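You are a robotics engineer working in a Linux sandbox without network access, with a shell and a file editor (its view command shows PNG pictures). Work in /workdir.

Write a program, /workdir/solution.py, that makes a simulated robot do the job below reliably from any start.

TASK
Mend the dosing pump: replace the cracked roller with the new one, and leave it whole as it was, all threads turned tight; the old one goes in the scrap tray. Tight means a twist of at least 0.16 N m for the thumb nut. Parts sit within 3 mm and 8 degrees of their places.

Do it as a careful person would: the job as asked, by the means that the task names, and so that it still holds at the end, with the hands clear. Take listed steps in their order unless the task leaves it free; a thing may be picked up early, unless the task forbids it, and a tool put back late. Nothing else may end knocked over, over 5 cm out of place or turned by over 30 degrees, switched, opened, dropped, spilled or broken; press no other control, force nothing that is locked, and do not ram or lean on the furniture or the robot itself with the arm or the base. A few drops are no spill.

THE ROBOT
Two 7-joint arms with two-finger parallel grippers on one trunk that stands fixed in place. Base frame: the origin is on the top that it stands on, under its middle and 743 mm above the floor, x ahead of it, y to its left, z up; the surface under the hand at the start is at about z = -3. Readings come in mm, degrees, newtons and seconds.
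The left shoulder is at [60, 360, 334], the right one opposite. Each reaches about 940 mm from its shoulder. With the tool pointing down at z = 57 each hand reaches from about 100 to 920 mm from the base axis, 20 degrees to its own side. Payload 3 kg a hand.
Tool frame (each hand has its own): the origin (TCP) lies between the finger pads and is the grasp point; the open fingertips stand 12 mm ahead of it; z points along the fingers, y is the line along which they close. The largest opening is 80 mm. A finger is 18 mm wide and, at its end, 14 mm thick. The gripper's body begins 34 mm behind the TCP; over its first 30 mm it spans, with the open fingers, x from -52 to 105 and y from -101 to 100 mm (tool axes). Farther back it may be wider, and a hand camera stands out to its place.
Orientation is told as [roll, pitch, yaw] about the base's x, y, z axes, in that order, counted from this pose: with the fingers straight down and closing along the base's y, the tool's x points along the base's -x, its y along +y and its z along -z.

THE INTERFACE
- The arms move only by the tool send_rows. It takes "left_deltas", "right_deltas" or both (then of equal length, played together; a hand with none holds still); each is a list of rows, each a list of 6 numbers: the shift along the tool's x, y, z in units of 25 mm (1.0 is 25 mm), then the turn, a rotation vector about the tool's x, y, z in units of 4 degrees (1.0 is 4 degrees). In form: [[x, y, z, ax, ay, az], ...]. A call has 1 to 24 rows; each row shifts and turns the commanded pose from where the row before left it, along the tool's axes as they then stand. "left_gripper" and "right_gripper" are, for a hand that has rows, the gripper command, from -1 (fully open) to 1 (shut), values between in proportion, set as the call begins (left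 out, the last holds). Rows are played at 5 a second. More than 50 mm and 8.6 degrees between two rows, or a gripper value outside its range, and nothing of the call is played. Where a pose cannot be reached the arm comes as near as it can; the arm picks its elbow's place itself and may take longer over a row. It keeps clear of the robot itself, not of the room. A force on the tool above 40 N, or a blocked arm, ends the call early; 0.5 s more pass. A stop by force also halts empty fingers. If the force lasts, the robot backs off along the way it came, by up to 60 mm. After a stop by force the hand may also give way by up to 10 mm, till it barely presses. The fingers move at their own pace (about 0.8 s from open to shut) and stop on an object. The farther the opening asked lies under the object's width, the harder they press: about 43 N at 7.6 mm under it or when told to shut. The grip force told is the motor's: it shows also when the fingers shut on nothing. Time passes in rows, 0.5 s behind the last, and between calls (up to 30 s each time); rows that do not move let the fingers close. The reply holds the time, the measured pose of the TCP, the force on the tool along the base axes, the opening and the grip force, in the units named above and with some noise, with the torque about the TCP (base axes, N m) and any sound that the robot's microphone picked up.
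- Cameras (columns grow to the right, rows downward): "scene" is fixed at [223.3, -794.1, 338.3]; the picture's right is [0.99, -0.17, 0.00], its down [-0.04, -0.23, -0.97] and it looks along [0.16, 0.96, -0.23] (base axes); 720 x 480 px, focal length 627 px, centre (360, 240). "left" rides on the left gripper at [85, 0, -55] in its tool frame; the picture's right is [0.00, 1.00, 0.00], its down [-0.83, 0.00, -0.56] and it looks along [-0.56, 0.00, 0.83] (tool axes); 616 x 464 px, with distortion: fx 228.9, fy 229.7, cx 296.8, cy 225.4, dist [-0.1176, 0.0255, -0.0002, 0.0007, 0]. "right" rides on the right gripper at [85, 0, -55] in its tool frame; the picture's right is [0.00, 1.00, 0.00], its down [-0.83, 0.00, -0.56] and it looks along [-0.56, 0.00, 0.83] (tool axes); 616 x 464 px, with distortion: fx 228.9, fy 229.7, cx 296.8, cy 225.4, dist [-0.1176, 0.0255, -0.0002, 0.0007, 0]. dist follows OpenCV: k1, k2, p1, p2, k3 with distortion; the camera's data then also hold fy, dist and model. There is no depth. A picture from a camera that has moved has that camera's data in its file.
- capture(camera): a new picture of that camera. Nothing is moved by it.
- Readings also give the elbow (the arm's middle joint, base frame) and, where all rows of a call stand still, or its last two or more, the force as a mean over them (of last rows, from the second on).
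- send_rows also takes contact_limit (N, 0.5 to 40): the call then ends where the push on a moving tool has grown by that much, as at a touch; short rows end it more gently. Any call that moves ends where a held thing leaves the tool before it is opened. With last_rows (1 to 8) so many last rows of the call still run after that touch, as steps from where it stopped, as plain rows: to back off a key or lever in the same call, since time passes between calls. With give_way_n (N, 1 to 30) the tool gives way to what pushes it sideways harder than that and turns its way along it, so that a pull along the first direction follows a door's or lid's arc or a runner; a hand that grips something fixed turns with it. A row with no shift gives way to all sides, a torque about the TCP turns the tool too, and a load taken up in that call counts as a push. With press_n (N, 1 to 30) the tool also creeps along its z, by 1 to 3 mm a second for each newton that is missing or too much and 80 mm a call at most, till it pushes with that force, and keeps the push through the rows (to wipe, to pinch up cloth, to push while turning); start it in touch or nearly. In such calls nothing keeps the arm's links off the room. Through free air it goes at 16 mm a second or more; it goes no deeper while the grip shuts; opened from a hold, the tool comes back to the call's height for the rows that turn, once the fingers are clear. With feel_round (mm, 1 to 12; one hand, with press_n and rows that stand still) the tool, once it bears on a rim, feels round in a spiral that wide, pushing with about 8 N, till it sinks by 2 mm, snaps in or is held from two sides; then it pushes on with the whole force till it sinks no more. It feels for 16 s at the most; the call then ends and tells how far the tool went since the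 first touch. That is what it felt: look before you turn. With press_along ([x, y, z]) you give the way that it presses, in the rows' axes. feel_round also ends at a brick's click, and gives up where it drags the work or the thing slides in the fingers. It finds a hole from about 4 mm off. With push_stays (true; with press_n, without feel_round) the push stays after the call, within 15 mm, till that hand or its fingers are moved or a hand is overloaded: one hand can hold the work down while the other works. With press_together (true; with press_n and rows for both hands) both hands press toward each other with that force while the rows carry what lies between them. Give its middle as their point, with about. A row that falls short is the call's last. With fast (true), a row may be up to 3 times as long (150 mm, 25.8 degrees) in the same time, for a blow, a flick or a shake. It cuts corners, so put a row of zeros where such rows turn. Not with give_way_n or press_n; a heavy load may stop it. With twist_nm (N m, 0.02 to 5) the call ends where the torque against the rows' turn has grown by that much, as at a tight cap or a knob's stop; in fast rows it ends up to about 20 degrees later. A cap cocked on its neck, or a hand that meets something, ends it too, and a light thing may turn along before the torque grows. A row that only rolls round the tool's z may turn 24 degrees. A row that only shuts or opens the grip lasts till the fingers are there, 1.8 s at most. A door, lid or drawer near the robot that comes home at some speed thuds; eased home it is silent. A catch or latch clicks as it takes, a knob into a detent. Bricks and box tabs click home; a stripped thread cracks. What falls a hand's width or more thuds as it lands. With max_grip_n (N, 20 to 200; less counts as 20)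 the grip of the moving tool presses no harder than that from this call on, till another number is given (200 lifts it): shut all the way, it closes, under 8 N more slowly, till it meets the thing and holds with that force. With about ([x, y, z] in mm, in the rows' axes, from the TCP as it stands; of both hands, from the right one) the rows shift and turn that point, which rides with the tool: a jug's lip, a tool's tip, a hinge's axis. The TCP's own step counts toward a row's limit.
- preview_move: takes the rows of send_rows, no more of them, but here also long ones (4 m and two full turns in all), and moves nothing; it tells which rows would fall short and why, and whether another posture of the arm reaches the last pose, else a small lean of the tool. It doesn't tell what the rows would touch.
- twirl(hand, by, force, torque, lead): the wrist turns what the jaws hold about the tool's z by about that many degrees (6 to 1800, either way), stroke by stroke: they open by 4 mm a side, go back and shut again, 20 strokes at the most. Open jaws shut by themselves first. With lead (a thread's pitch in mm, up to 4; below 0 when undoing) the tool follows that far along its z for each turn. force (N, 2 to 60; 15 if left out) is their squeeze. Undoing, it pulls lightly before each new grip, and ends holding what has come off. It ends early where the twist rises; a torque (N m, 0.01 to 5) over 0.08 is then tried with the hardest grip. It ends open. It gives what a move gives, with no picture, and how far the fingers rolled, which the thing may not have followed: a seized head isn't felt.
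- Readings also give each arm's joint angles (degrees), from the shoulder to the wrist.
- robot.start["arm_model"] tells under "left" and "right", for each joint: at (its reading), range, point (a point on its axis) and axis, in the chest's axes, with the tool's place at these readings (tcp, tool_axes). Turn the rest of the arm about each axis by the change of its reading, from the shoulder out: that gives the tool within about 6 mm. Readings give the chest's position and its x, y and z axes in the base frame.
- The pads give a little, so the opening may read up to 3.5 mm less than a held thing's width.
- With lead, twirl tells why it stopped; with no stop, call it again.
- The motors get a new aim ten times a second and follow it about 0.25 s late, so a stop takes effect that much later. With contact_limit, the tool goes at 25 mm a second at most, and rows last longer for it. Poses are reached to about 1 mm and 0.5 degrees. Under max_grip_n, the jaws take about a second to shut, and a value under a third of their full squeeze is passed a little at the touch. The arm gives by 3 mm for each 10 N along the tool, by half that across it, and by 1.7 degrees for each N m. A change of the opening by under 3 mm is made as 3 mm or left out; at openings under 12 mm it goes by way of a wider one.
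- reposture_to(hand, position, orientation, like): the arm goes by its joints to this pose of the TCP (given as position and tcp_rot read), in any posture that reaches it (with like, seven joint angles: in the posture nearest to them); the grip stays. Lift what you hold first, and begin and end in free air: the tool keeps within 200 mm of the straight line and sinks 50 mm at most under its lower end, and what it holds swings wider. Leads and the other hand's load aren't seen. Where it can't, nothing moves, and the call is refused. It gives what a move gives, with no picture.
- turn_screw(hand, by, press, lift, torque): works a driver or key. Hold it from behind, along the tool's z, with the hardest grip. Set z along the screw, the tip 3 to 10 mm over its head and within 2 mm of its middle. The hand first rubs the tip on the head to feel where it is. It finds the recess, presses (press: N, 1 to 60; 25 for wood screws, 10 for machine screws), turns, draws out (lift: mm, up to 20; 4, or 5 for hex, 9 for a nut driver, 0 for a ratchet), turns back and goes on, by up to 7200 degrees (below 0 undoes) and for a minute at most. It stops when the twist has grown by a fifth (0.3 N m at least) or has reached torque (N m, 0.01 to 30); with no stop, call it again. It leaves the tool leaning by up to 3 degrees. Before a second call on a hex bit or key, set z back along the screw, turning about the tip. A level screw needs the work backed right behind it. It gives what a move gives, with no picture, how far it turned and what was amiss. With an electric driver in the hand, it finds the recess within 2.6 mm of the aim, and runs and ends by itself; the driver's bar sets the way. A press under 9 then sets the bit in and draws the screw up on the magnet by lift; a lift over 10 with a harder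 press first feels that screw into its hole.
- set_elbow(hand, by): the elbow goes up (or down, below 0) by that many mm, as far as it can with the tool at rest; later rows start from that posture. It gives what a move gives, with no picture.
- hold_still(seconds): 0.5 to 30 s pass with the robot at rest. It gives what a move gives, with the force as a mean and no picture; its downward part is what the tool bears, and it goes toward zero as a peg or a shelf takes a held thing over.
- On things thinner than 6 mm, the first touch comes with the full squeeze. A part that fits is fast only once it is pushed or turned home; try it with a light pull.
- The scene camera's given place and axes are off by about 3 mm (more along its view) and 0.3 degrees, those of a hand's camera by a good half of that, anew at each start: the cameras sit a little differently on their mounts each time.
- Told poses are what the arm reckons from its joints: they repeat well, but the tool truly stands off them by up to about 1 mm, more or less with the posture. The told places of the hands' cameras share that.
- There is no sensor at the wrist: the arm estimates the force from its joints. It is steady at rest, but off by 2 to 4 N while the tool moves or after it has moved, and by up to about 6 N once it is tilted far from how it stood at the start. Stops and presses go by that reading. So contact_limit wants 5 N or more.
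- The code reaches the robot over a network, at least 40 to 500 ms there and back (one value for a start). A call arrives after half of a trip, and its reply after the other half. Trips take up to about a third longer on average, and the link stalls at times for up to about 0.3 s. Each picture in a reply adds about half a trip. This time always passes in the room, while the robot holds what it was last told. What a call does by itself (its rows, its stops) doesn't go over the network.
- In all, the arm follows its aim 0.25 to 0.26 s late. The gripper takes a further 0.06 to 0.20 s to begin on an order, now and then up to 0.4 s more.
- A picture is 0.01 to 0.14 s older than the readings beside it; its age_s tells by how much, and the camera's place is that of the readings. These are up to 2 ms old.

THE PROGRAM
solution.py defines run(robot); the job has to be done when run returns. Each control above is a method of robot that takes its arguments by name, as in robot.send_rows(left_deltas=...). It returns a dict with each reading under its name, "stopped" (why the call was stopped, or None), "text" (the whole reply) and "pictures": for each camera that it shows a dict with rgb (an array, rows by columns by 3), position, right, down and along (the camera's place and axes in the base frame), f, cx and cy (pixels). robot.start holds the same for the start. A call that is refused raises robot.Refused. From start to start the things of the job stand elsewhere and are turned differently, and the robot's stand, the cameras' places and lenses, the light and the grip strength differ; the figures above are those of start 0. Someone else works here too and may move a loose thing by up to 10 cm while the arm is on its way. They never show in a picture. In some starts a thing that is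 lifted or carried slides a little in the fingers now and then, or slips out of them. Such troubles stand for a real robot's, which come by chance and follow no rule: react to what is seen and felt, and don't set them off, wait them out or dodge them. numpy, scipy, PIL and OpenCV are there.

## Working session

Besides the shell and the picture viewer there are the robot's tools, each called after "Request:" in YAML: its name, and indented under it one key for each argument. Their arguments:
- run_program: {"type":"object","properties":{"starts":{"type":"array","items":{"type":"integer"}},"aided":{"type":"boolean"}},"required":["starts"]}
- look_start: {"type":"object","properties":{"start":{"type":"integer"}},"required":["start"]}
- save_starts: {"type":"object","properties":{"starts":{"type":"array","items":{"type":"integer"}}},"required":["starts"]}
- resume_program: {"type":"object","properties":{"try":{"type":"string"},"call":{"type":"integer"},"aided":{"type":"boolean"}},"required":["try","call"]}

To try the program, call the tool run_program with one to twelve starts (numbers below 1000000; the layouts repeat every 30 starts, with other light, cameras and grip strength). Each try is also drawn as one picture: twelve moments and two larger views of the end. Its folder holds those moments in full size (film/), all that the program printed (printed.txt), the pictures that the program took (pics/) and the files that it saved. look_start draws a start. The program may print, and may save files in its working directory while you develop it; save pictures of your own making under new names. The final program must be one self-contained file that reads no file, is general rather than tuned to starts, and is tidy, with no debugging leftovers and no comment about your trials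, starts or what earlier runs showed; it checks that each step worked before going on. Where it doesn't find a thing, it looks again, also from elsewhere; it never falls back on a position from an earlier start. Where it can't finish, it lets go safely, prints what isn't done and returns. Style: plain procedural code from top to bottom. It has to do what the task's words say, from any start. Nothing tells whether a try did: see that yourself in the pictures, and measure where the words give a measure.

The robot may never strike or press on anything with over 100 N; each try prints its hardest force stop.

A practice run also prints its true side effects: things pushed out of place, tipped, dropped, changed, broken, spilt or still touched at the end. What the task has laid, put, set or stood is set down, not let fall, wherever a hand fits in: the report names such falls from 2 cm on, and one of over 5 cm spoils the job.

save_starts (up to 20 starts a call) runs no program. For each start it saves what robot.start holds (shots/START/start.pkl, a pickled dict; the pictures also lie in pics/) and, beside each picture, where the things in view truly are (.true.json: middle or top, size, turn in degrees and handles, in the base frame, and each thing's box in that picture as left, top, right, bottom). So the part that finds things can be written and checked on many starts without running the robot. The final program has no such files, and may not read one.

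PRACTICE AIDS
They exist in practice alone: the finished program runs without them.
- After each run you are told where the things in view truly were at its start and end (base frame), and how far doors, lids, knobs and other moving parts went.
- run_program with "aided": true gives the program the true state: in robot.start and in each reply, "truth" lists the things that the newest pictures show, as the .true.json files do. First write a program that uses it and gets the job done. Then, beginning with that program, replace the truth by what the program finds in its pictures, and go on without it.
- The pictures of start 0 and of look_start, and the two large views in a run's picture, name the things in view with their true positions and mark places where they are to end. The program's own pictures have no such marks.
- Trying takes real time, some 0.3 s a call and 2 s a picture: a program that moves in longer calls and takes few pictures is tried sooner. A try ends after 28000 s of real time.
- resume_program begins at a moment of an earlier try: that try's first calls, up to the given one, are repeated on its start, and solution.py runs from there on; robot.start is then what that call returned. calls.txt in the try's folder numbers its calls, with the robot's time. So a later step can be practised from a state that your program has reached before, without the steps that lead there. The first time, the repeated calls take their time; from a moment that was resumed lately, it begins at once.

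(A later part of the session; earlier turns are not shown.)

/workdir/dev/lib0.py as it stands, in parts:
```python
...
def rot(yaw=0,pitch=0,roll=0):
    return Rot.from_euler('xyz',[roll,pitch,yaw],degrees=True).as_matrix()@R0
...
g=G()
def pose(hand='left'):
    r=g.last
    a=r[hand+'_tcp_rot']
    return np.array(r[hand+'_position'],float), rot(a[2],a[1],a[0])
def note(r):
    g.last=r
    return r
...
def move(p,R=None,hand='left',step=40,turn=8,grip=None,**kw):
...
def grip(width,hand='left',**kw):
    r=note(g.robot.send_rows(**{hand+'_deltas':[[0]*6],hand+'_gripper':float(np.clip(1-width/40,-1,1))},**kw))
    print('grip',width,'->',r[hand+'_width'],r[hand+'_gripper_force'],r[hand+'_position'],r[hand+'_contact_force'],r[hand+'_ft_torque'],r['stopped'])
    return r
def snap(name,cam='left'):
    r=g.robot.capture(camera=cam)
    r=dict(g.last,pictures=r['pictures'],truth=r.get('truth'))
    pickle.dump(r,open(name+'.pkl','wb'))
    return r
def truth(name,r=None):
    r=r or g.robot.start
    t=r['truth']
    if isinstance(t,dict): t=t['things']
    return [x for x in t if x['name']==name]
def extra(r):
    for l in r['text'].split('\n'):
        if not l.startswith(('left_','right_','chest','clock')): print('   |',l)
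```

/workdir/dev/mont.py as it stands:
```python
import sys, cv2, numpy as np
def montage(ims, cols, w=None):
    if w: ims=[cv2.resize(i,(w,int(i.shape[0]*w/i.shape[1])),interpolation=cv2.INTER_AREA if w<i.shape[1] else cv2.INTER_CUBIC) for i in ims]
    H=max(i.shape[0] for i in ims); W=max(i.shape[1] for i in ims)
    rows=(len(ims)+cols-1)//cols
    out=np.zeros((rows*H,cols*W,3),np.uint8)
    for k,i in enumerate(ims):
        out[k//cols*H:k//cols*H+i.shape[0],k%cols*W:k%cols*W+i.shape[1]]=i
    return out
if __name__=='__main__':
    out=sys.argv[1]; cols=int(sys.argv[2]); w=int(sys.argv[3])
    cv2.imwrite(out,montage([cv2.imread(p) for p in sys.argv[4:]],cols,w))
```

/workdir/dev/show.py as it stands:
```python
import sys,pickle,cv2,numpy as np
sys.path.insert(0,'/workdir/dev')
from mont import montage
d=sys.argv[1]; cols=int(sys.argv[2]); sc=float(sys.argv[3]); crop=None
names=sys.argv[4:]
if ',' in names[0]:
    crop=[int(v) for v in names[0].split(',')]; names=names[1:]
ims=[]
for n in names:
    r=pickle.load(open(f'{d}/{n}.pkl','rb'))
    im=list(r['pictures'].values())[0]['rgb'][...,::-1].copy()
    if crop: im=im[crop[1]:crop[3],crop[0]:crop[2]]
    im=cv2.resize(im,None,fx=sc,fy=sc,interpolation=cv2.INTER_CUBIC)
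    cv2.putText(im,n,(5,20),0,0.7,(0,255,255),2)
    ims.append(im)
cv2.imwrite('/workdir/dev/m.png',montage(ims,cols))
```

View /workdir/dev/m.png

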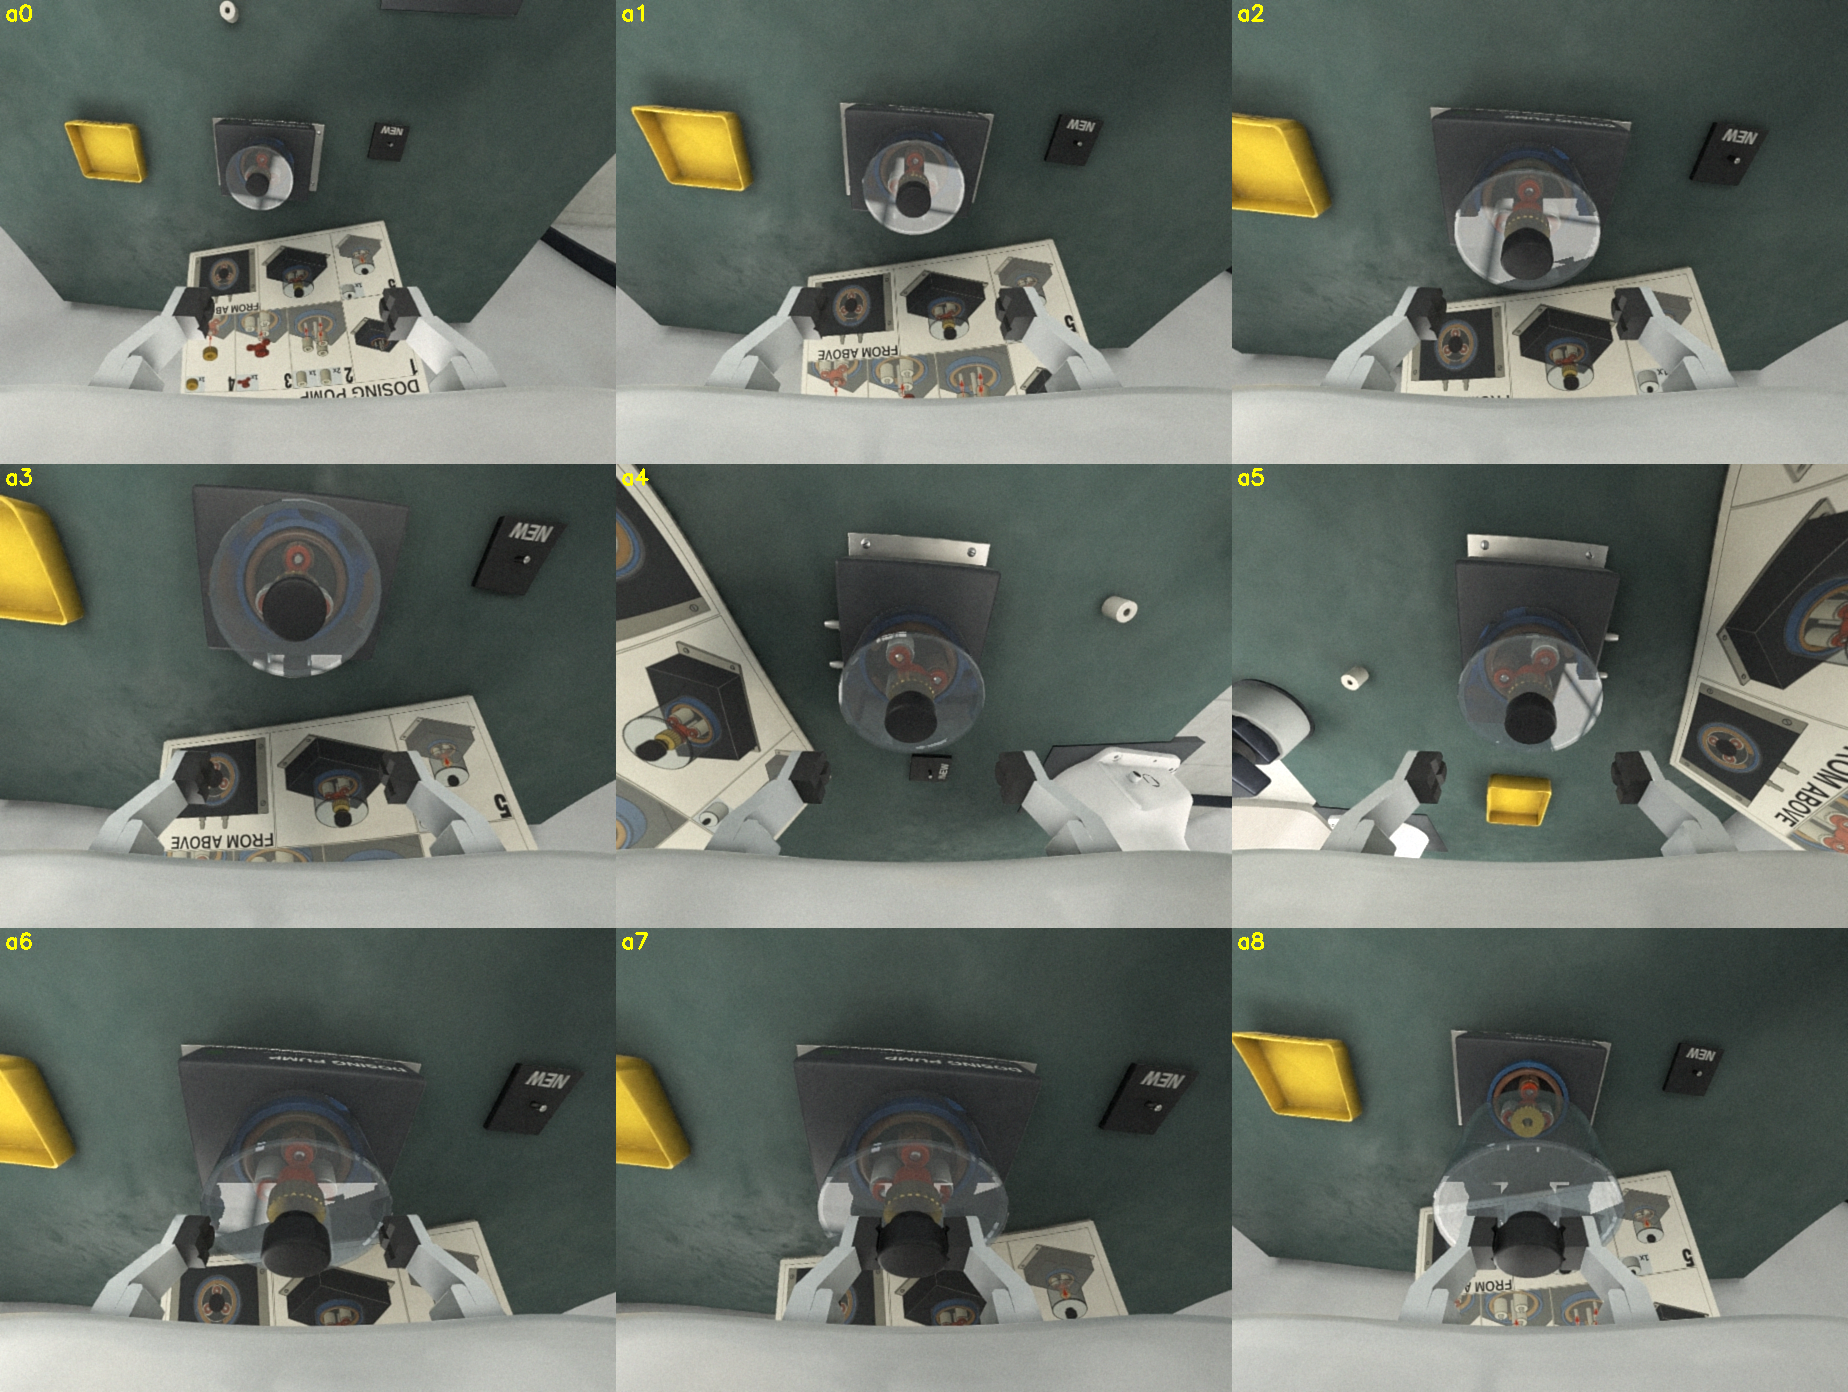

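View /workdir/runs/004_start0/film.png

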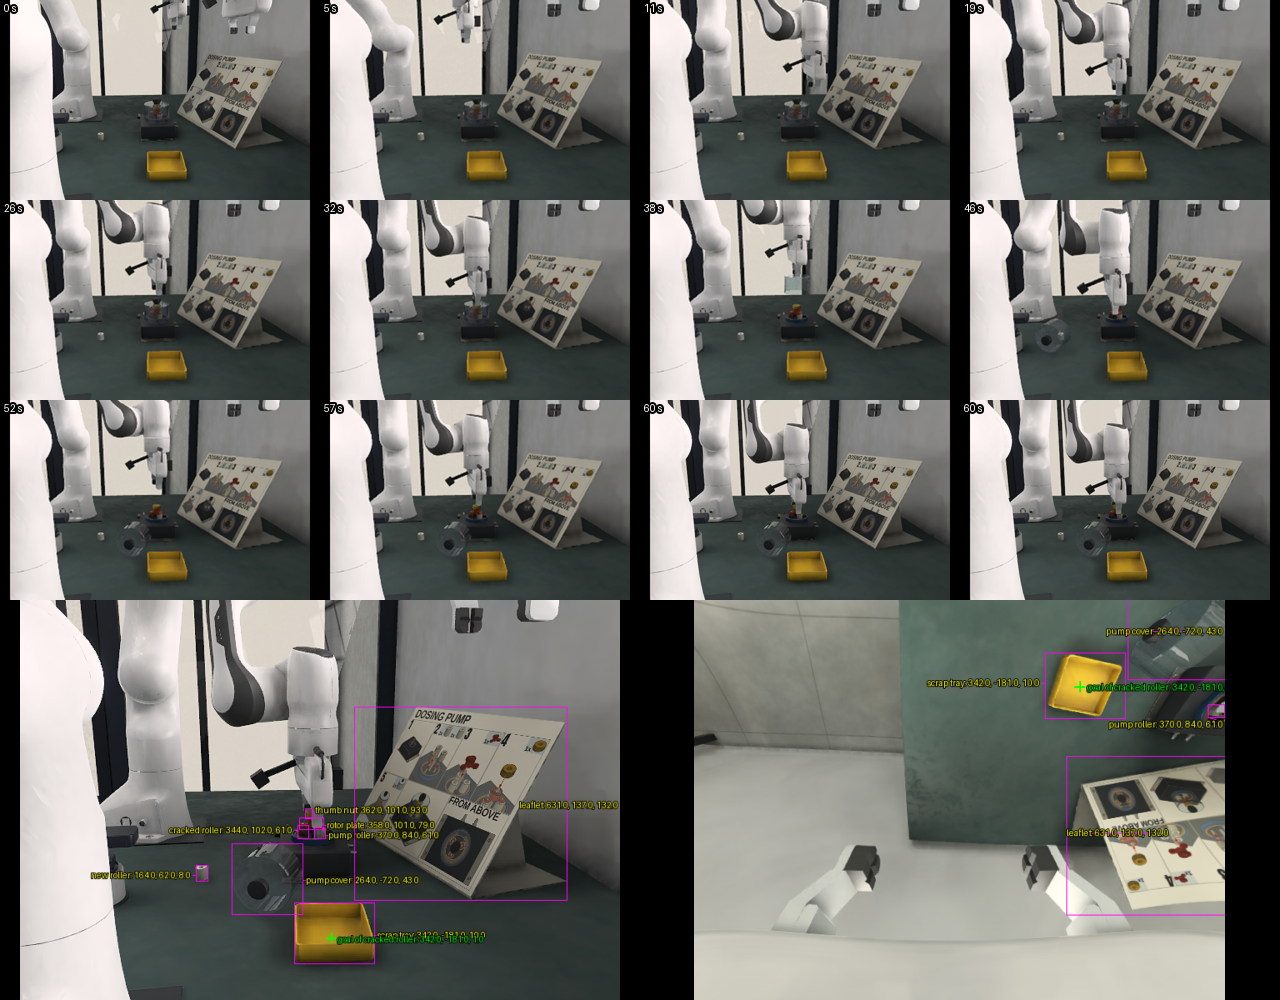

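```bash
cd /workdir; python3 dev/show.py runs/004_start0 2 3.2 150,60,450,350 b0 b1 b2 b3
```

```text
(no output)
```

View /workdir/dev/m.png

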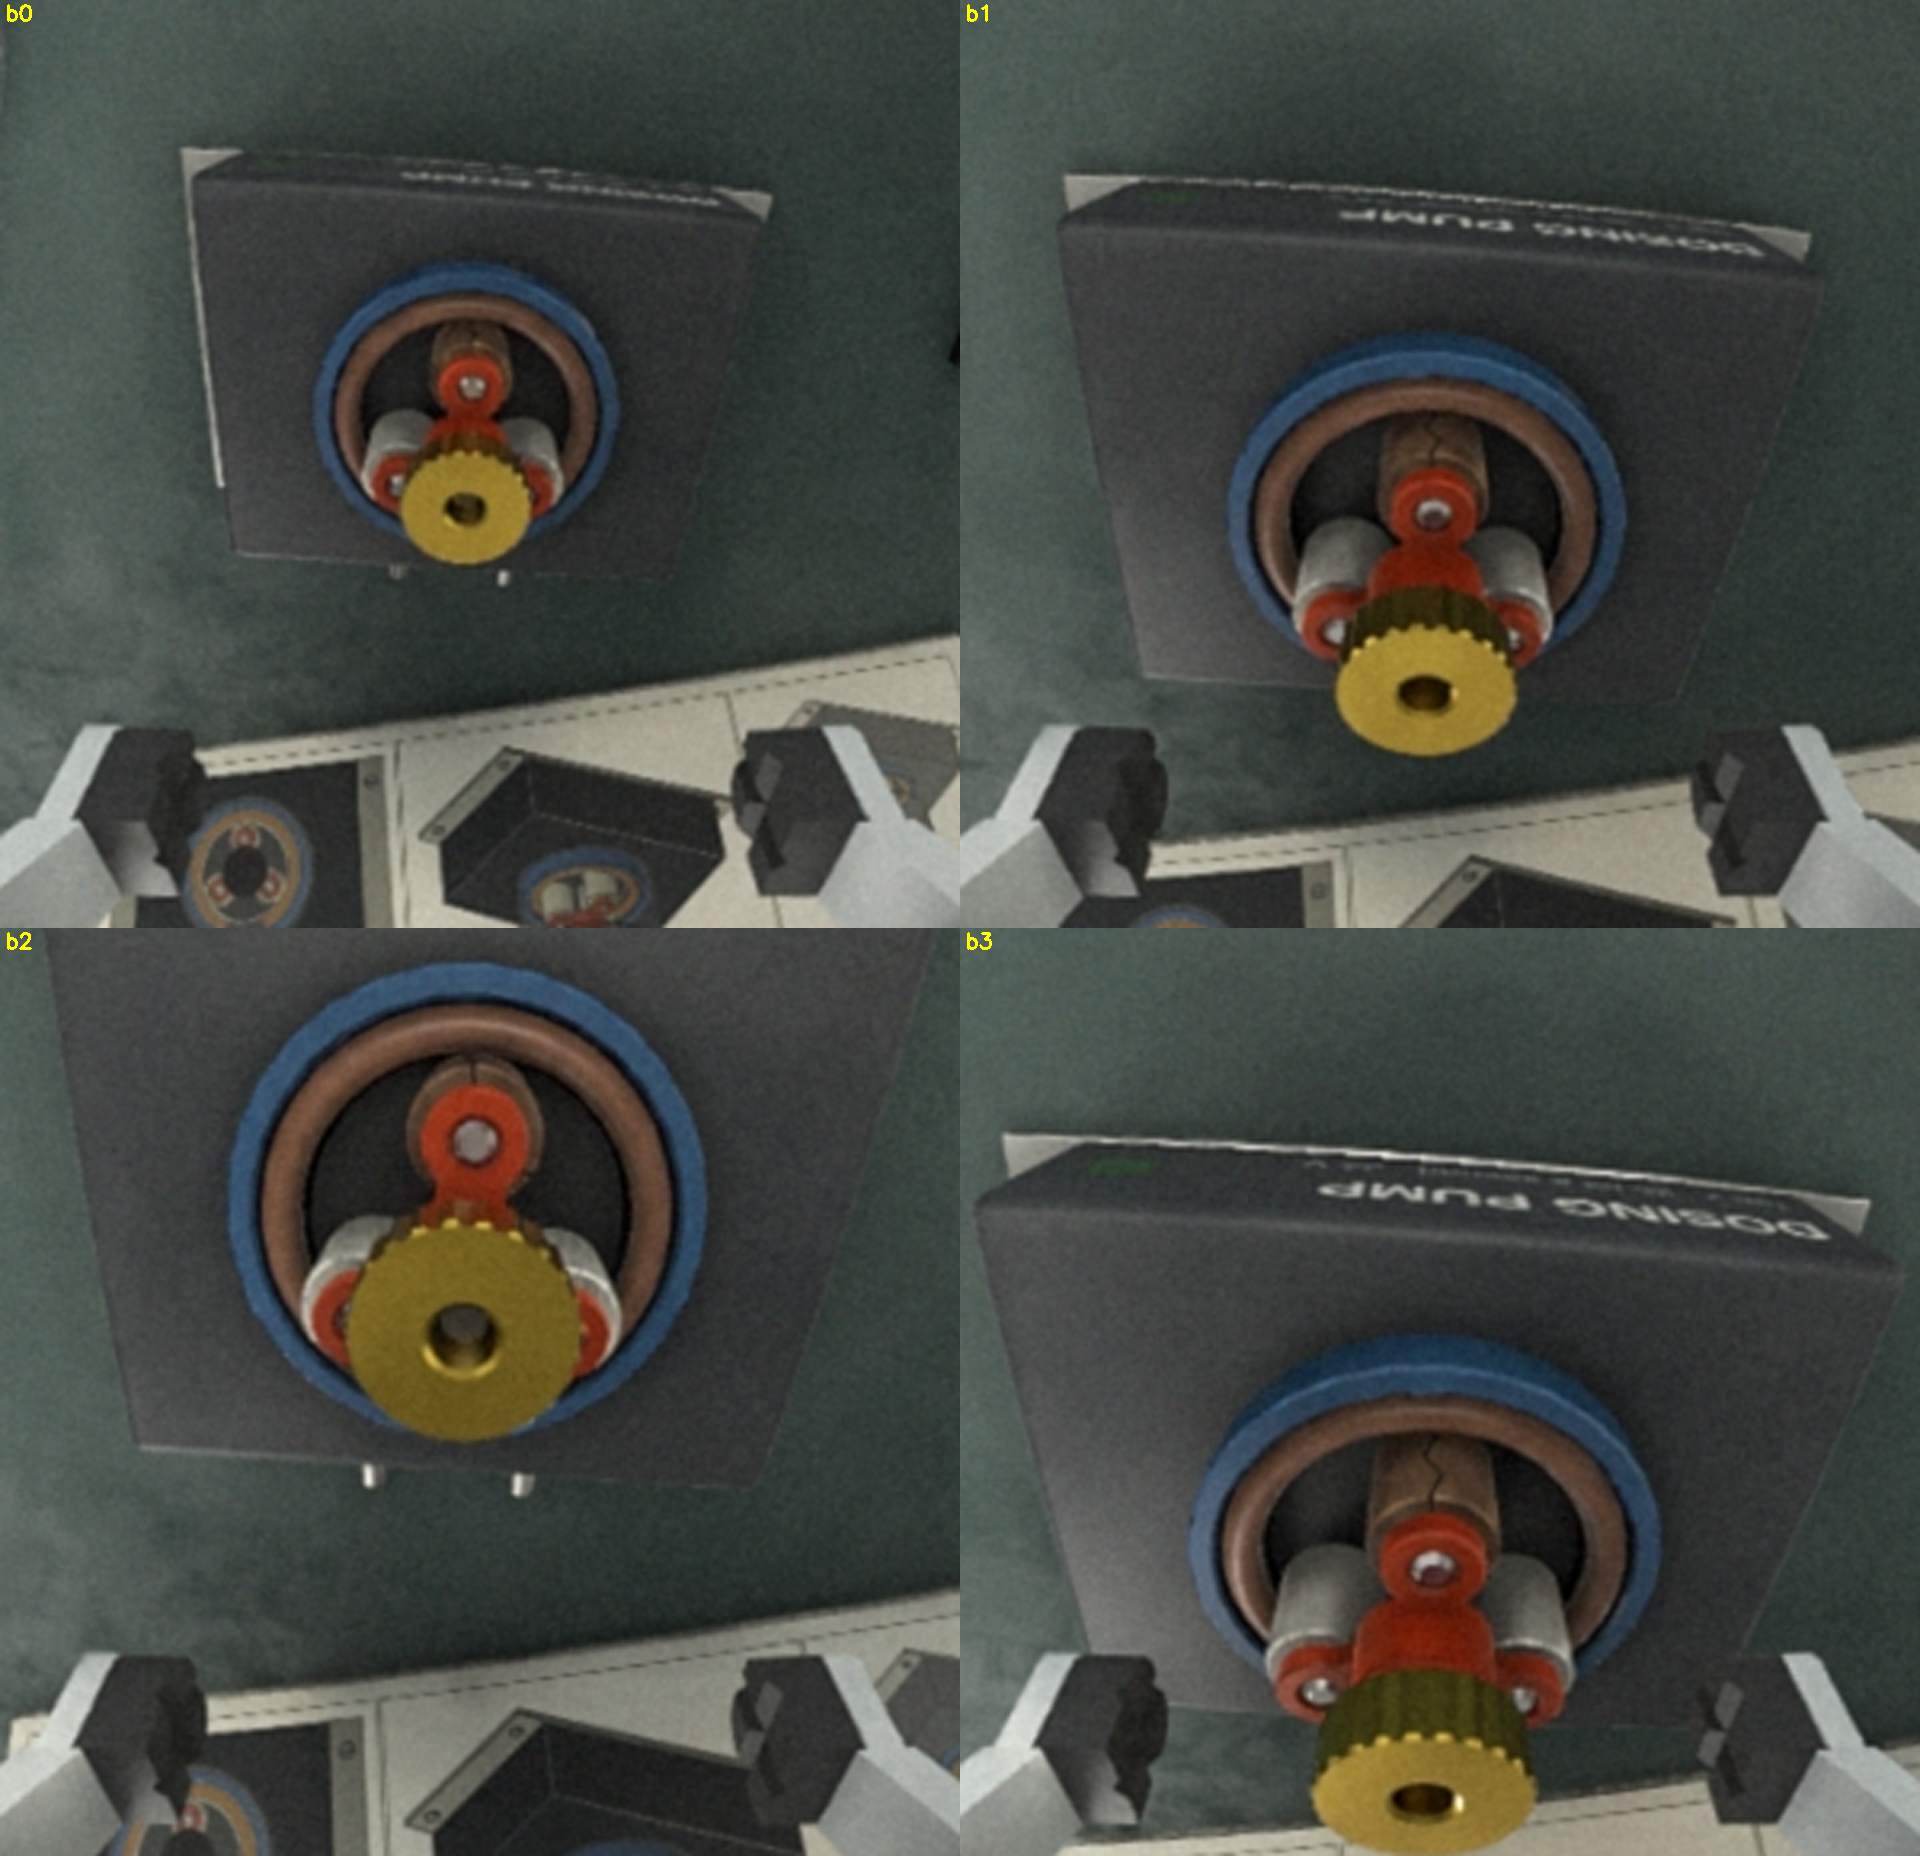

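```bash
cd /workdir; cat dev/lib0.py > solution.py; cat >> solution.py <<'E'
def tr(*names):
    for n in names:
        for t in truth(n,g.last): print('   T',n,t['centre'],t['yaw'],t['tilt'],t['foot_top_z'])
def run(robot):
    g.robot=robot; note(robot.start)
    c=np.array(truth('thumb nut')[0]['centre'])
    r=move([400,-450,380],hand='right')
    move([330,150,330],rot(0))
    move([c[0],c[1],160],rot(0),grip=-0.2)
    move([c[0],c[1],119],rot(0),step=10)
    grip(0); 
    move([c[0],c[1],190],rot(0),step=10); tr('pump cover')
    move([c[0]-30,c[1]-160,190],rot(0),step=20); tr('pump cover')
    r=move([c[0]-30,c[1]-160,85],rot(0),step=10); extra(r); tr('pump cover')
    snap('a0')
    r=move([c[0]-30,c[1]-160,60],rot(0),step=2,contact_limit=6); extra(r)
    grip(50); tr('pump cover')
    move([c[0]-30,c[1]-160,150],rot(0)); snap('a1')
    move([c[0],c[1],150],rot(0))
    move([c[0],c[1],98],rot(0),step=10)
    r=note(robot.twirl(hand='left',by=-1500,force=30,torque=1.0,lead=-1.0)); print(r['text']); tr('thumb nut')
    snap('a2')
E
```

```text
(no output)
```

Request:
run_program:
  starts: [0]
  aided: true

```text
start 0: the program ran to its end; ended at 94 s after 17 calls; force stops 0; side effects: none; picture: runs/005_start0/film.png
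truly, at the start (base frame, mm): new roller middle [164.0, 62.0, 8.0], turned -17.0 degrees; pump roller middle [370.0, 84.0, 61.0], turned -94.0 degrees; pump roller middle [373.0, 116.0, 61.0], turned -94.0 degrees; rotor plate middle [358.0, 101.0, 79.0], turned -94.0 degrees; thumb nut middle [362.0, 101.0, 93.0], turned -94.0 degrees; pump cover middle [362.0, 101.0, 86.0], turned -94.0 degrees; cracked roller middle [344.0, 102.0, 61.0], turned -94.0 degrees; scrap top [341.0, -178.0, 1.0], turned -97.0 degrees; leaflet middle [631.0, 137.0, 132.0], turned -78.0 degrees; scrap tray middle [341.0, -178.0, 10.0], turned -97.0 degrees
truly, at the end (base frame, mm): new roller middle [164.0, 62.0, 8.0], turned -17.0 degrees; pump roller middle [370.0, 84.0, 61.0], turned -94.0 degrees; rotor plate middle [358.0, 101.0, 79.0], turned -94.0 degrees; thumb nut middle [362.0, 101.0, 95.0], turned -55.0 degrees; pump cover middle [333.0, -59.0, 36.0], turned -94.0 degrees; cracked roller middle [344.0, 102.0, 61.0], turned -94.0 degrees; scrap top [341.0, -178.0, 1.0], turned -97.0 degrees; leaflet middle [631.0, 137.0, 132.0], turned -78.0 degrees; scrap tray middle [341.0, -178.0, 10.0], turned -97.0 degrees
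grip 0 -> 27.8 43.2 [362.2, 100.3, 119.1] [-0.2, -1.2, 0.5] [0.06, -0.01, -0.2] None
move left [362. 101. 190.] err [-0.3  0.2  0.1] [ 0.1 -0.2  0. ] F [-0.6, 0.3, -0.4] w 27.8 43.4 None t 13.7 []
   T pump cover [362.0, 102.0, 157.0] -94.0 0 [117.0, 196.0]
move left [332. -59. 190.] err [0.3 0.3 0.1] [-0.2  0.   0. ] F [-0.7, -0.8, -1.3] w 27.8 43.5 None t 16.3 []
   T pump cover [332.0, -59.0, 157.0] -94.0 0 [117.0, 196.0]
move left [332. -59.  85.] err [ 0.5  0.5 -0.6] [-0.2 -0.   0.1] F [-1.4, -1.8, -1.1] w 27.8 42.6 None t 19.4 []
   | left joints allow a turn about the tool's z of: [310.0, -100.0]
   T pump cover [333.0, -58.0, 51.0] -94.0 0 [11.0, 90.0]
move left [332. -59.  60.] err [ 0.8  0.1 10. ] [ 0.2 -0.1  0.1] F [-0.6, -1.5, -0.1] w 27.8 42.8 stopped in row 11 (left hand): the force on the tool changed by as much as was asked; the commanded pose now lies on the row's line, as far along as the tool got t 23.0 []
   | left joints allow a turn about the tool's z of: [310.0, -100.0]
   | stopped in row 11 (left hand): the force on the tool changed by as much as was asked; the commanded pose now lies on the row's line, as far along as the tool got
grip 50 -> 49.8 0.1 [332.8, -58.9, 69.9] [0.1, -1.3, -0.5] [0.12, 0.01, -0.13] None
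   T pump cover [333.0, -59.0, 36.0] -94.0 0 [-3.0, 76.0]
move left [332. -59. 150.] err [-0.4  0.4  0.4] [ 0.  -0.3  0.1] F [0.1, -1.3, 0.7] w 49.8 0.1 None t 25.9 []
move left [362. 101. 150.] err [ 0.2  0.  -0.8] [-0.3  0.1 -0.2] F [-0.2, -0.6, -0.5] w 49.8 0.0 None t 28.4 []
move left [362. 101.  98.] err [-0.1 -0.2  0. ] [ 0.3  0.1 -0.1] F [-2.6, -1.0, 0.8] w 49.8 0.0 None t 30.8 []
clock: 93.5
left_position: [363.2, 100.9, 100.7]
left_tcp_rot: [0.0, 0.9, 50.1]
left_contact_force: [-0.9, -1.3, -0.7]
left_mean force: [-0.9, -1.42, -0.74]
left_ft_torque: [-0.07, -0.22, -0.07]
left_width: 45.1
left_gripper_force: 0.0
left_joint angles: [21.6, 4.5, 18.1, 156.4, -1.5, 19.3, 91.2]
left_elbow: [146.0, 298.1, 643.0]
right_position: [400.3, -449.3, 380.1]
right_tcp_rot: [0.0, 0.1, 0.0]
right_contact_force: [0.0, 1.0, 2.6]
right_mean force: [-0.04, 1.07, 2.74]
right_ft_torque: [-0.13, 0.12, 0.02]
right_width: 80.0
right_gripper_force: 0.0
right_joint angles: [3.8, -38.8, -15.6, 146.2, -10.2, 71.8, -5.2]
right_elbow: [-74.0, -391.1, 630.1]
chest position: [-0.1, 0.0, 333.8]
chest axes: [[1.0, 0.0, 0.0], [0.0, 1.0, 0.0], [0.0, 0.0, 1.0]]
fingers rolled: -770.0
strokes: 5
   T thumb nut [362.0, 101.0, 95.0] -55.0 0 [88.0, 103.0]
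```

```bash
cd /workdir; cat runs/005_start0/calls.txt | tail -4; cat >> dev/lib0.py <<'E'
def tr(*names):
    for n in names:
        for t in truth(n,g.last): print('   T',n,t['centre'],t['yaw'],t['tilt'],t['foot_top_z'])
def brief(r,hand='left'):
    print('  ',r['clock'],r[hand+'_position'],r[hand+'_tcp_rot'],'F',r[hand+'_contact_force'],'M',r[hand+'_ft_torque'],'w',r[hand+'_width'],r[hand+'_gripper_force'],r[hand+'_joint angles'][6]); 
    for l in r['text'].split('\n'):
        if not l.startswith(('left_','right_','chest','clock','left joints')): print('   |',l)
E
cat dev/lib0.py > solution.py; cat >> solution.py <<'E'
def run(robot):
    g.robot=robot; note(robot.start)
    for i in range(3):
        r=note(robot.twirl(hand='left',by=-1500,force=30,torque=1.0,lead=-1.25)); brief(r); tr('thumb nut')
        snap('a%d'%i)
        if r['left_gripper_force']>5: break
    p,R=pose()
    move(p+[0,0,30],step=5); tr('thumb nut'); snap('b')
E
```

```text
14 28.4 s send_rows
15 30.8 s send_rows
16 93.5 s twirl
17 93.9 s capture
```

Request:
resume_program:
  try: "runs/005_start0"
  call: 16
  aided: true

```text
start 0: the program ran to its end; ended at 233 s after 6 calls; force stops 0; side effects: dp nut is still touched; picture: runs/006_start0/film.png
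truly, at the start (base frame, mm): new roller middle [164.0, 62.0, 8.0], turned -17.0 degrees; pump roller middle [370.0, 84.0, 61.0], turned -94.0 degrees; pump roller middle [373.0, 116.0, 61.0], turned -94.0 degrees; rotor plate middle [358.0, 101.0, 79.0], turned -94.0 degrees; thumb nut middle [362.0, 101.0, 93.0], turned -94.0 degrees; pump cover middle [362.0, 101.0, 86.0], turned -94.0 degrees; cracked roller middle [344.0, 102.0, 61.0], turned -94.0 degrees; scrap top [341.0, -178.0, 1.0], turned -97.0 degrees; leaflet middle [631.0, 137.0, 132.0], turned -78.0 degrees; scrap tray middle [341.0, -178.0, 10.0], turned -97.0 degrees
truly, at the end (base frame, mm): new roller middle [164.0, 62.0, 8.0], turned -17.0 degrees; pump roller middle [370.0, 84.0, 61.0], turned -94.0 degrees; rotor plate middle [358.0, 101.0, 79.0], turned -94.0 degrees; thumb nut middle [362.0, 100.0, 136.0], turned 137.0 degrees; pump cover middle [333.0, -59.0, 36.0], turned -94.0 degrees; cracked roller middle [344.0, 102.0, 61.0], turned -94.0 degrees; scrap top [341.0, -178.0, 1.0], turned -97.0 degrees; leaflet middle [631.0, 137.0, 132.0], turned -78.0 degrees; scrap tray middle [341.0, -178.0, 10.0], turned -97.0 degrees
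   168.6 [362.9, 100.6, 104.2] [-0.8, 1.3, 60.9] F [-1.4, -1.4, 0.2] M [0.01, -0.33, 0.03] w 44.1 0.1 100.5
   | fingers rolled: -910.0
   | strokes: 6
   T thumb nut [362.0, 101.0, 98.0] 136.0 0 [91.0, 106.0]
   229.1 [362.8, 100.0, 111.3] [-0.7, 1.1, 61.5] F [0.1, -0.6, -0.2] M [-0.01, -0.05, -0.03] w 28.1 25.9 101.0
   | fingers rolled: -720.0
   | strokes: 5
   | stopped: it has come off its thread and is still held
   T thumb nut [362.0, 100.0, 105.0] 137.0 0 [98.0, 113.0]
move left [362.8 100.  141.3] err [-0.3  0.4  0.3] [ 0.   0.1 -0. ] F [-0.4, -1.8, -0.2] w 27.9 42.4 None t 231.9 []
   T thumb nut [362.0, 101.0, 136.0] 137.0 0 [128.0, 143.0]
```

```bash
cd /workdir; cat runs/006_start0/calls.txt | tail -4; cat dev/lib0.py > solution.py; cat >> solution.py <<'E'
def run(robot):
    g.robot=robot; note(robot.hold_still(seconds=0.5))
    c=np.array([362,101,0.])
    snap('n0')
    move([362,101,150],rot(0)); snap('n1')
    move([290,230,150],rot(0))
    move([290,230,25],rot(0))
    r=move([290,230,0],rot(0),step=2,contact_limit=6); brief(r)
    grip(45); tr('thumb nut')
    move([290,230,70],rot(0)); snap('n2')
    move([290,230,150],rot(0))
    move([362,101,125],rot(0)); snap('p0')
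    move([420,101,115],rot(0)); snap('p1')
    move([362,101,105],rot(0)); 
    move([362,101,105],rot(60)); snap('p2')
    move([362,101,105],rot(-4))
    move([362,101,91],rot(-4),step=3,contact_limit=6); snap('p3')
    r=grip(0); brief(r); snap('p4'); tr('rotor plate')
    r=move([362,101,115],rot(-4),step=2,contact_limit=25); brief(r); snap('p5'); tr('rotor plate','cracked roller')
    move([362,101,150]); snap('p6')
    move([360,230,150]); 
    move([360,230,30]); 
    r=move([360,230,0],step=2,contact_limit=6); brief(r); tr('rotor plate')
    grip(45); snap('p7')
    move([360,230,50]); snap('p8'); tr('rotor plate')
    move([360,230,150],rot(0))
    move([362,101,115],rot(0)); snap('r0')
    move([420,101,110],rot(0)); snap('r1')
    move([362,101,115],rot(0)); 
    move([362,101,110],rot(90)); snap('r2')
    move([344,102,110],rot(-4)); snap('r3')
E
```

```text
19 229.1 s twirl
20 229.5 s capture
21 231.9 s send_rows
22 232.3 s capture
```

Request:
resume_program:
  try: "runs/006_start0"
  call: 21
  aided: true

```text
start 0: the program ran to its end; ended at 294 s after 44 calls; force stops 1, the hardest at 40 N; side effects: none; picture: runs/007_start0/film.png
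truly, at the start (base frame, mm): new roller middle [164.0, 62.0, 8.0], turned -17.0 degrees; pump roller middle [370.0, 84.0, 61.0], turned -94.0 degrees; pump roller middle [373.0, 116.0, 61.0], turned -94.0 degrees; rotor plate middle [358.0, 101.0, 79.0], turned -94.0 degrees; thumb nut middle [362.0, 101.0, 93.0], turned -94.0 degrees; pump cover middle [362.0, 101.0, 86.0], turned -94.0 degrees; cracked roller middle [344.0, 102.0, 61.0], turned -94.0 degrees; scrap top [341.0, -178.0, 1.0], turned -97.0 degrees; leaflet middle [631.0, 137.0, 132.0], turned -78.0 degrees; scrap tray middle [341.0, -178.0, 10.0], turned -97.0 degrees
truly, at the end (base frame, mm): new roller middle [164.0, 62.0, 8.0], turned -17.0 degrees; pump roller middle [370.0, 84.0, 61.0], turned -94.0 degrees; pump roller middle [373.0, 116.0, 61.0], turned -94.0 degrees; rotor plate middle [357.0, 232.0, 5.0], turned -96.0 degrees; thumb nut middle [290.0, 231.0, 5.0], turned 75.0 degrees; pump cover middle [333.0, -59.0, 36.0], turned -94.0 degrees; cracked roller middle [344.0, 102.0, 61.0], turned -94.0 degrees; scrap top [341.0, -178.0, 1.0], turned -97.0 degrees; leaflet middle [631.0, 137.0, 132.0], turned -78.0 degrees; scrap tray middle [341.0, -178.0, 10.0], turned -97.0 degrees
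 0.2  0.1 -0. ] F [-1.0, 0.5, 0.5] w 44.9 0.1 None t 262.2 []
grip 0 -> 20.7 42.7 [361.8, 100.7, 90.4] [-1.1, 0.4, 0.2] [-0.22, -0.16, -0.02] None
   264.1 [361.8, 100.7, 90.4] [0.2, 0.1, -4.1] F [-1.1, 0.4, 0.2] M [-0.22, -0.16, -0.02] w 20.7 42.7 -14.0
   T rotor plate [358.0, 102.0, 79.0] -94.0 0 [72.0, 87.0]
move left [362 101 115] err [-0.4 -0.4  0.6] [ 0.1 -0.2  0.2] F [0.5, -1.0, -1.1] w 20.7 43.6 None t 268.1 []
   268.1 [361.6, 100.6, 115.6] [0.1, -0.2, -3.8] F [0.5, -1.0, -1.1] M [0.03, 0.1, -0.07] w 20.7 43.6 -12.0
   T rotor plate [358.0, 102.0, 104.0] -94.0 0 [97.0, 112.0]
   T cracked roller [344.0, 102.0, 61.0] -94.0 0 [50.0, 72.0]
move left [362 101 150] err [-0.2  1.5 -0.1] [-0.5  0.   0.1] F [-1.1, -0.2, -0.6] w 20.7 43.5 None t 269.8 []
move left [360 230 150] err [-0.1  0.1  0.2] [0. 0. 0.] F [0.4, -1.5, -0.5] w 20.7 43.3 None t 272.0 []
move left [360 230  30] err [0.  0.1 0.2] [-0.  -0.  -0.1] F [0.1, 0.1, 0.1] w 20.7 43.0 None t 273.7 []
move left [360 230   0] err [ 0.6 -0.3 22.6] [-0.3 -0.1 -0.1] F [0.3, -0.5, 0.1] w 20.7 42.7 stopped in row 6 (left hand): the force on the tool passed its limit at 40 N (the readings are from after the stop); the commanded pose is now the measured one t 275.7 []
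   275.7 [360.6, 229.7, 22.6] [-0.7, -0.3, -3.9] F [0.3, -0.5, 0.1] M [-0.08, 0.06, -0.02] w 20.7 42.7 -41.4
   | stops so far: 1, the hardest at 40 N
   | stopped in row 6 (left hand): the force on the tool passed its limit at 40 N (the readings are from after the stop); the commanded pose is now the measured one
   T rotor plate [357.0, 230.0, 12.0] -94.0 1 [4.0, 20.0]
grip 45 -> 44.7 0.0 [360.7, 229.7, 22.6] [0.4, -0.5, 0.1] [-0.06, 0.07, 0.0] None
move left [360 230  50] err [-0.2 -0.3  0.1] [0. 0. 0.] F [-1.1, 0.0, 1.4] w 44.7 0.1 None t 278.6 []
   T rotor plate [357.0, 232.0, 5.0] -96.0 0 [-3.0, 13.0]
move left [360 230 150] err [-0.4  0.1 -0.3] [-0.2  0.1  0.1] F [-2.0, -1.8, 0.5] w 44.7 0.0 None t 280.7 []
move left [362 101 115] err [-0.1 -0.6 -0.4] [0.3 0.2 0.1] F [-1.4, -2.4, 0.4] w 44.7 0.1 None t 282.4 []
move left [420 101 110] err [0.4 0.8 0.6] [ 0.1 -0.2  0. ] F [-1.2, -0.7, 2.2] w 44.7 0.0 None t 284.2 []
move left [362 101 115] err [-0.5 -0.2  0.3] [-0.1 -0.1 -0.4] F [-1.3, -1.2, 0.0] w 44.7 0.0 None t 286.0 []
move left [362 101 110] err [ 0.3  0.2 -0.2] [-0.1 -0.1  0.3] F [-0.6, -1.7, 0.3] w 44.7 0.0 None t 289.3 []
move left [344 102 110] err [0.7 0.7 0.2] [-0.2  0.1 -0.3] F [-0.6, 0.9, -1.1] w 44.7 0.0 None t 293.1 []
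```

```bash
cd /workdir; head -22 runs/007_start0/printed.txt; python3 dev/show.py runs/007_start0 3 2.6 175,110,425,370 n0 n1 n2 p0 p1 p2 p3 p4 p5
```

```text
move left [362 101 150] err [ 0.5 -0.3  0.2] [0.  0.2 0. ] F [-1.4, -0.8, -0.6] w 27.9 41.9 None t 236.4 []
move left [290 230 150] err [-0.1  0.7 -1. ] [ 0.1 -0.1  0.1] F [0.6, 0.2, -1.1] w 27.9 42.3 None t 239.8 []
move left [290 230  25] err [ 0.  -1.3 -0.1] [ 0.1 -0.1  0.1] F [0.6, -1.0, 0.3] w 27.9 42.2 None t 241.5 []
move left [290 230   0] err [ 0.5  0.4 10.2] [-0.2  0.  -0.2] F [-1.0, -1.6, 0.8] w 27.9 42.2 stopped in row 10 (left hand): the force on the tool changed by as much as was asked; the commanded pose now lies on the row's line, as far along as the tool got t 244.4 []
   244.4 [290.5, 230.4, 10.2] [-0.2, 0.0, -0.2] F [-1.0, -1.6, 0.8] M [0.04, -0.15, -0.1] w 27.9 42.2 -32.8
   | stopped in row 10 (left hand): the force on the tool changed by as much as was asked; the commanded pose now lies on the row's line, as far along as the tool got
grip 45 -> 44.9 0.0 [290.5, 230.4, 10.2] [-0.9, -1.4, 0.4] [0.03, -0.16, -0.11] None
   T thumb nut [290.0, 231.0, 5.0] 75.0 0 [-3.0, 12.0]
move left [290 230  70] err [-0.7 -0.4 -0.4] [-0.2 -0.1 -0.3] F [-2.9, -0.7, 0.7] w 44.9 0.1 None t 247.2 []
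move left [290 230 150] err [ 1.2 -0.2  0.7] [0.2 0.  0.2] F [-1.3, -0.4, -0.4] w 44.9 0.1 None t 249.2 []
move left [362 101 125] err [-0.5  0.  -0.9] [0.1 0.3 0.1] F [0.9, -0.6, 0.4] w 44.9 0.1 None t 251.1 []
move left [420 101 115] err [0.3 0.  0.2] [0.  0.  0.1] F [0.7, 0.0, 1.0] w 44.9 0.0 None t 253.0 []
move left [362 101 105] err [ 0.4  0.2 -0.2] [-0.1 -0.3  0.1] F [-0.5, -1.5, 0.8] w 44.9 0.0 None t 254.9 []
move left [362 101 105] err [-0.1 -0.3  0.2] [ 0.2  0.2 -0.1] F [-1.5, -1.4, 0.1] w 44.9 0.1 None t 257.3 []
move left [362 101 105] err [-0.2 -0.4  0.4] [-0.3  0.1 -0.3] F [-1.9, -0.1, 0.4] w 44.9 0.1 None t 260.3 []
move left [362 101  91] err [-0.2 -0.2 -0.7] [ 0.2  0.1 -0. ] F [-1.0, 0.5, 0.5] w 44.9 0.1 None t 262.2 []
grip 0 -> 20.7 42.7 [361.8, 100.7, 90.4] [-1.1, 0.4, 0.2] [-0.22, -0.16, -0.02] None
   264.1 [361.8, 100.7, 90.4] [0.2, 0.1, -4.1] F [-1.1, 0.4, 0.2] M [-0.22, -0.16, -0.02] w 20.7 42.7 -14.0
   T rotor plate [358.0, 102.0, 79.0] -94.0 0 [72.0, 87.0]
move left [362 101 115] err [-0.4 -0.4  0.6] [ 0.1 -0.2  0.2] F [0.5, -1.0, -1.1] w 20.7 43.6 None t 268.1 []
   268.1 [361.6, 100.6, 115.6] [0.1, -0.2, -3.8] F [0.5, -1.0, -1.1] M [0.03, 0.1, -0.07] w 20.7 43.6 -12.0
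   T rotor plate [358.0, 102.0, 104.0] -94.0 0 [97.0, 112.0]
```

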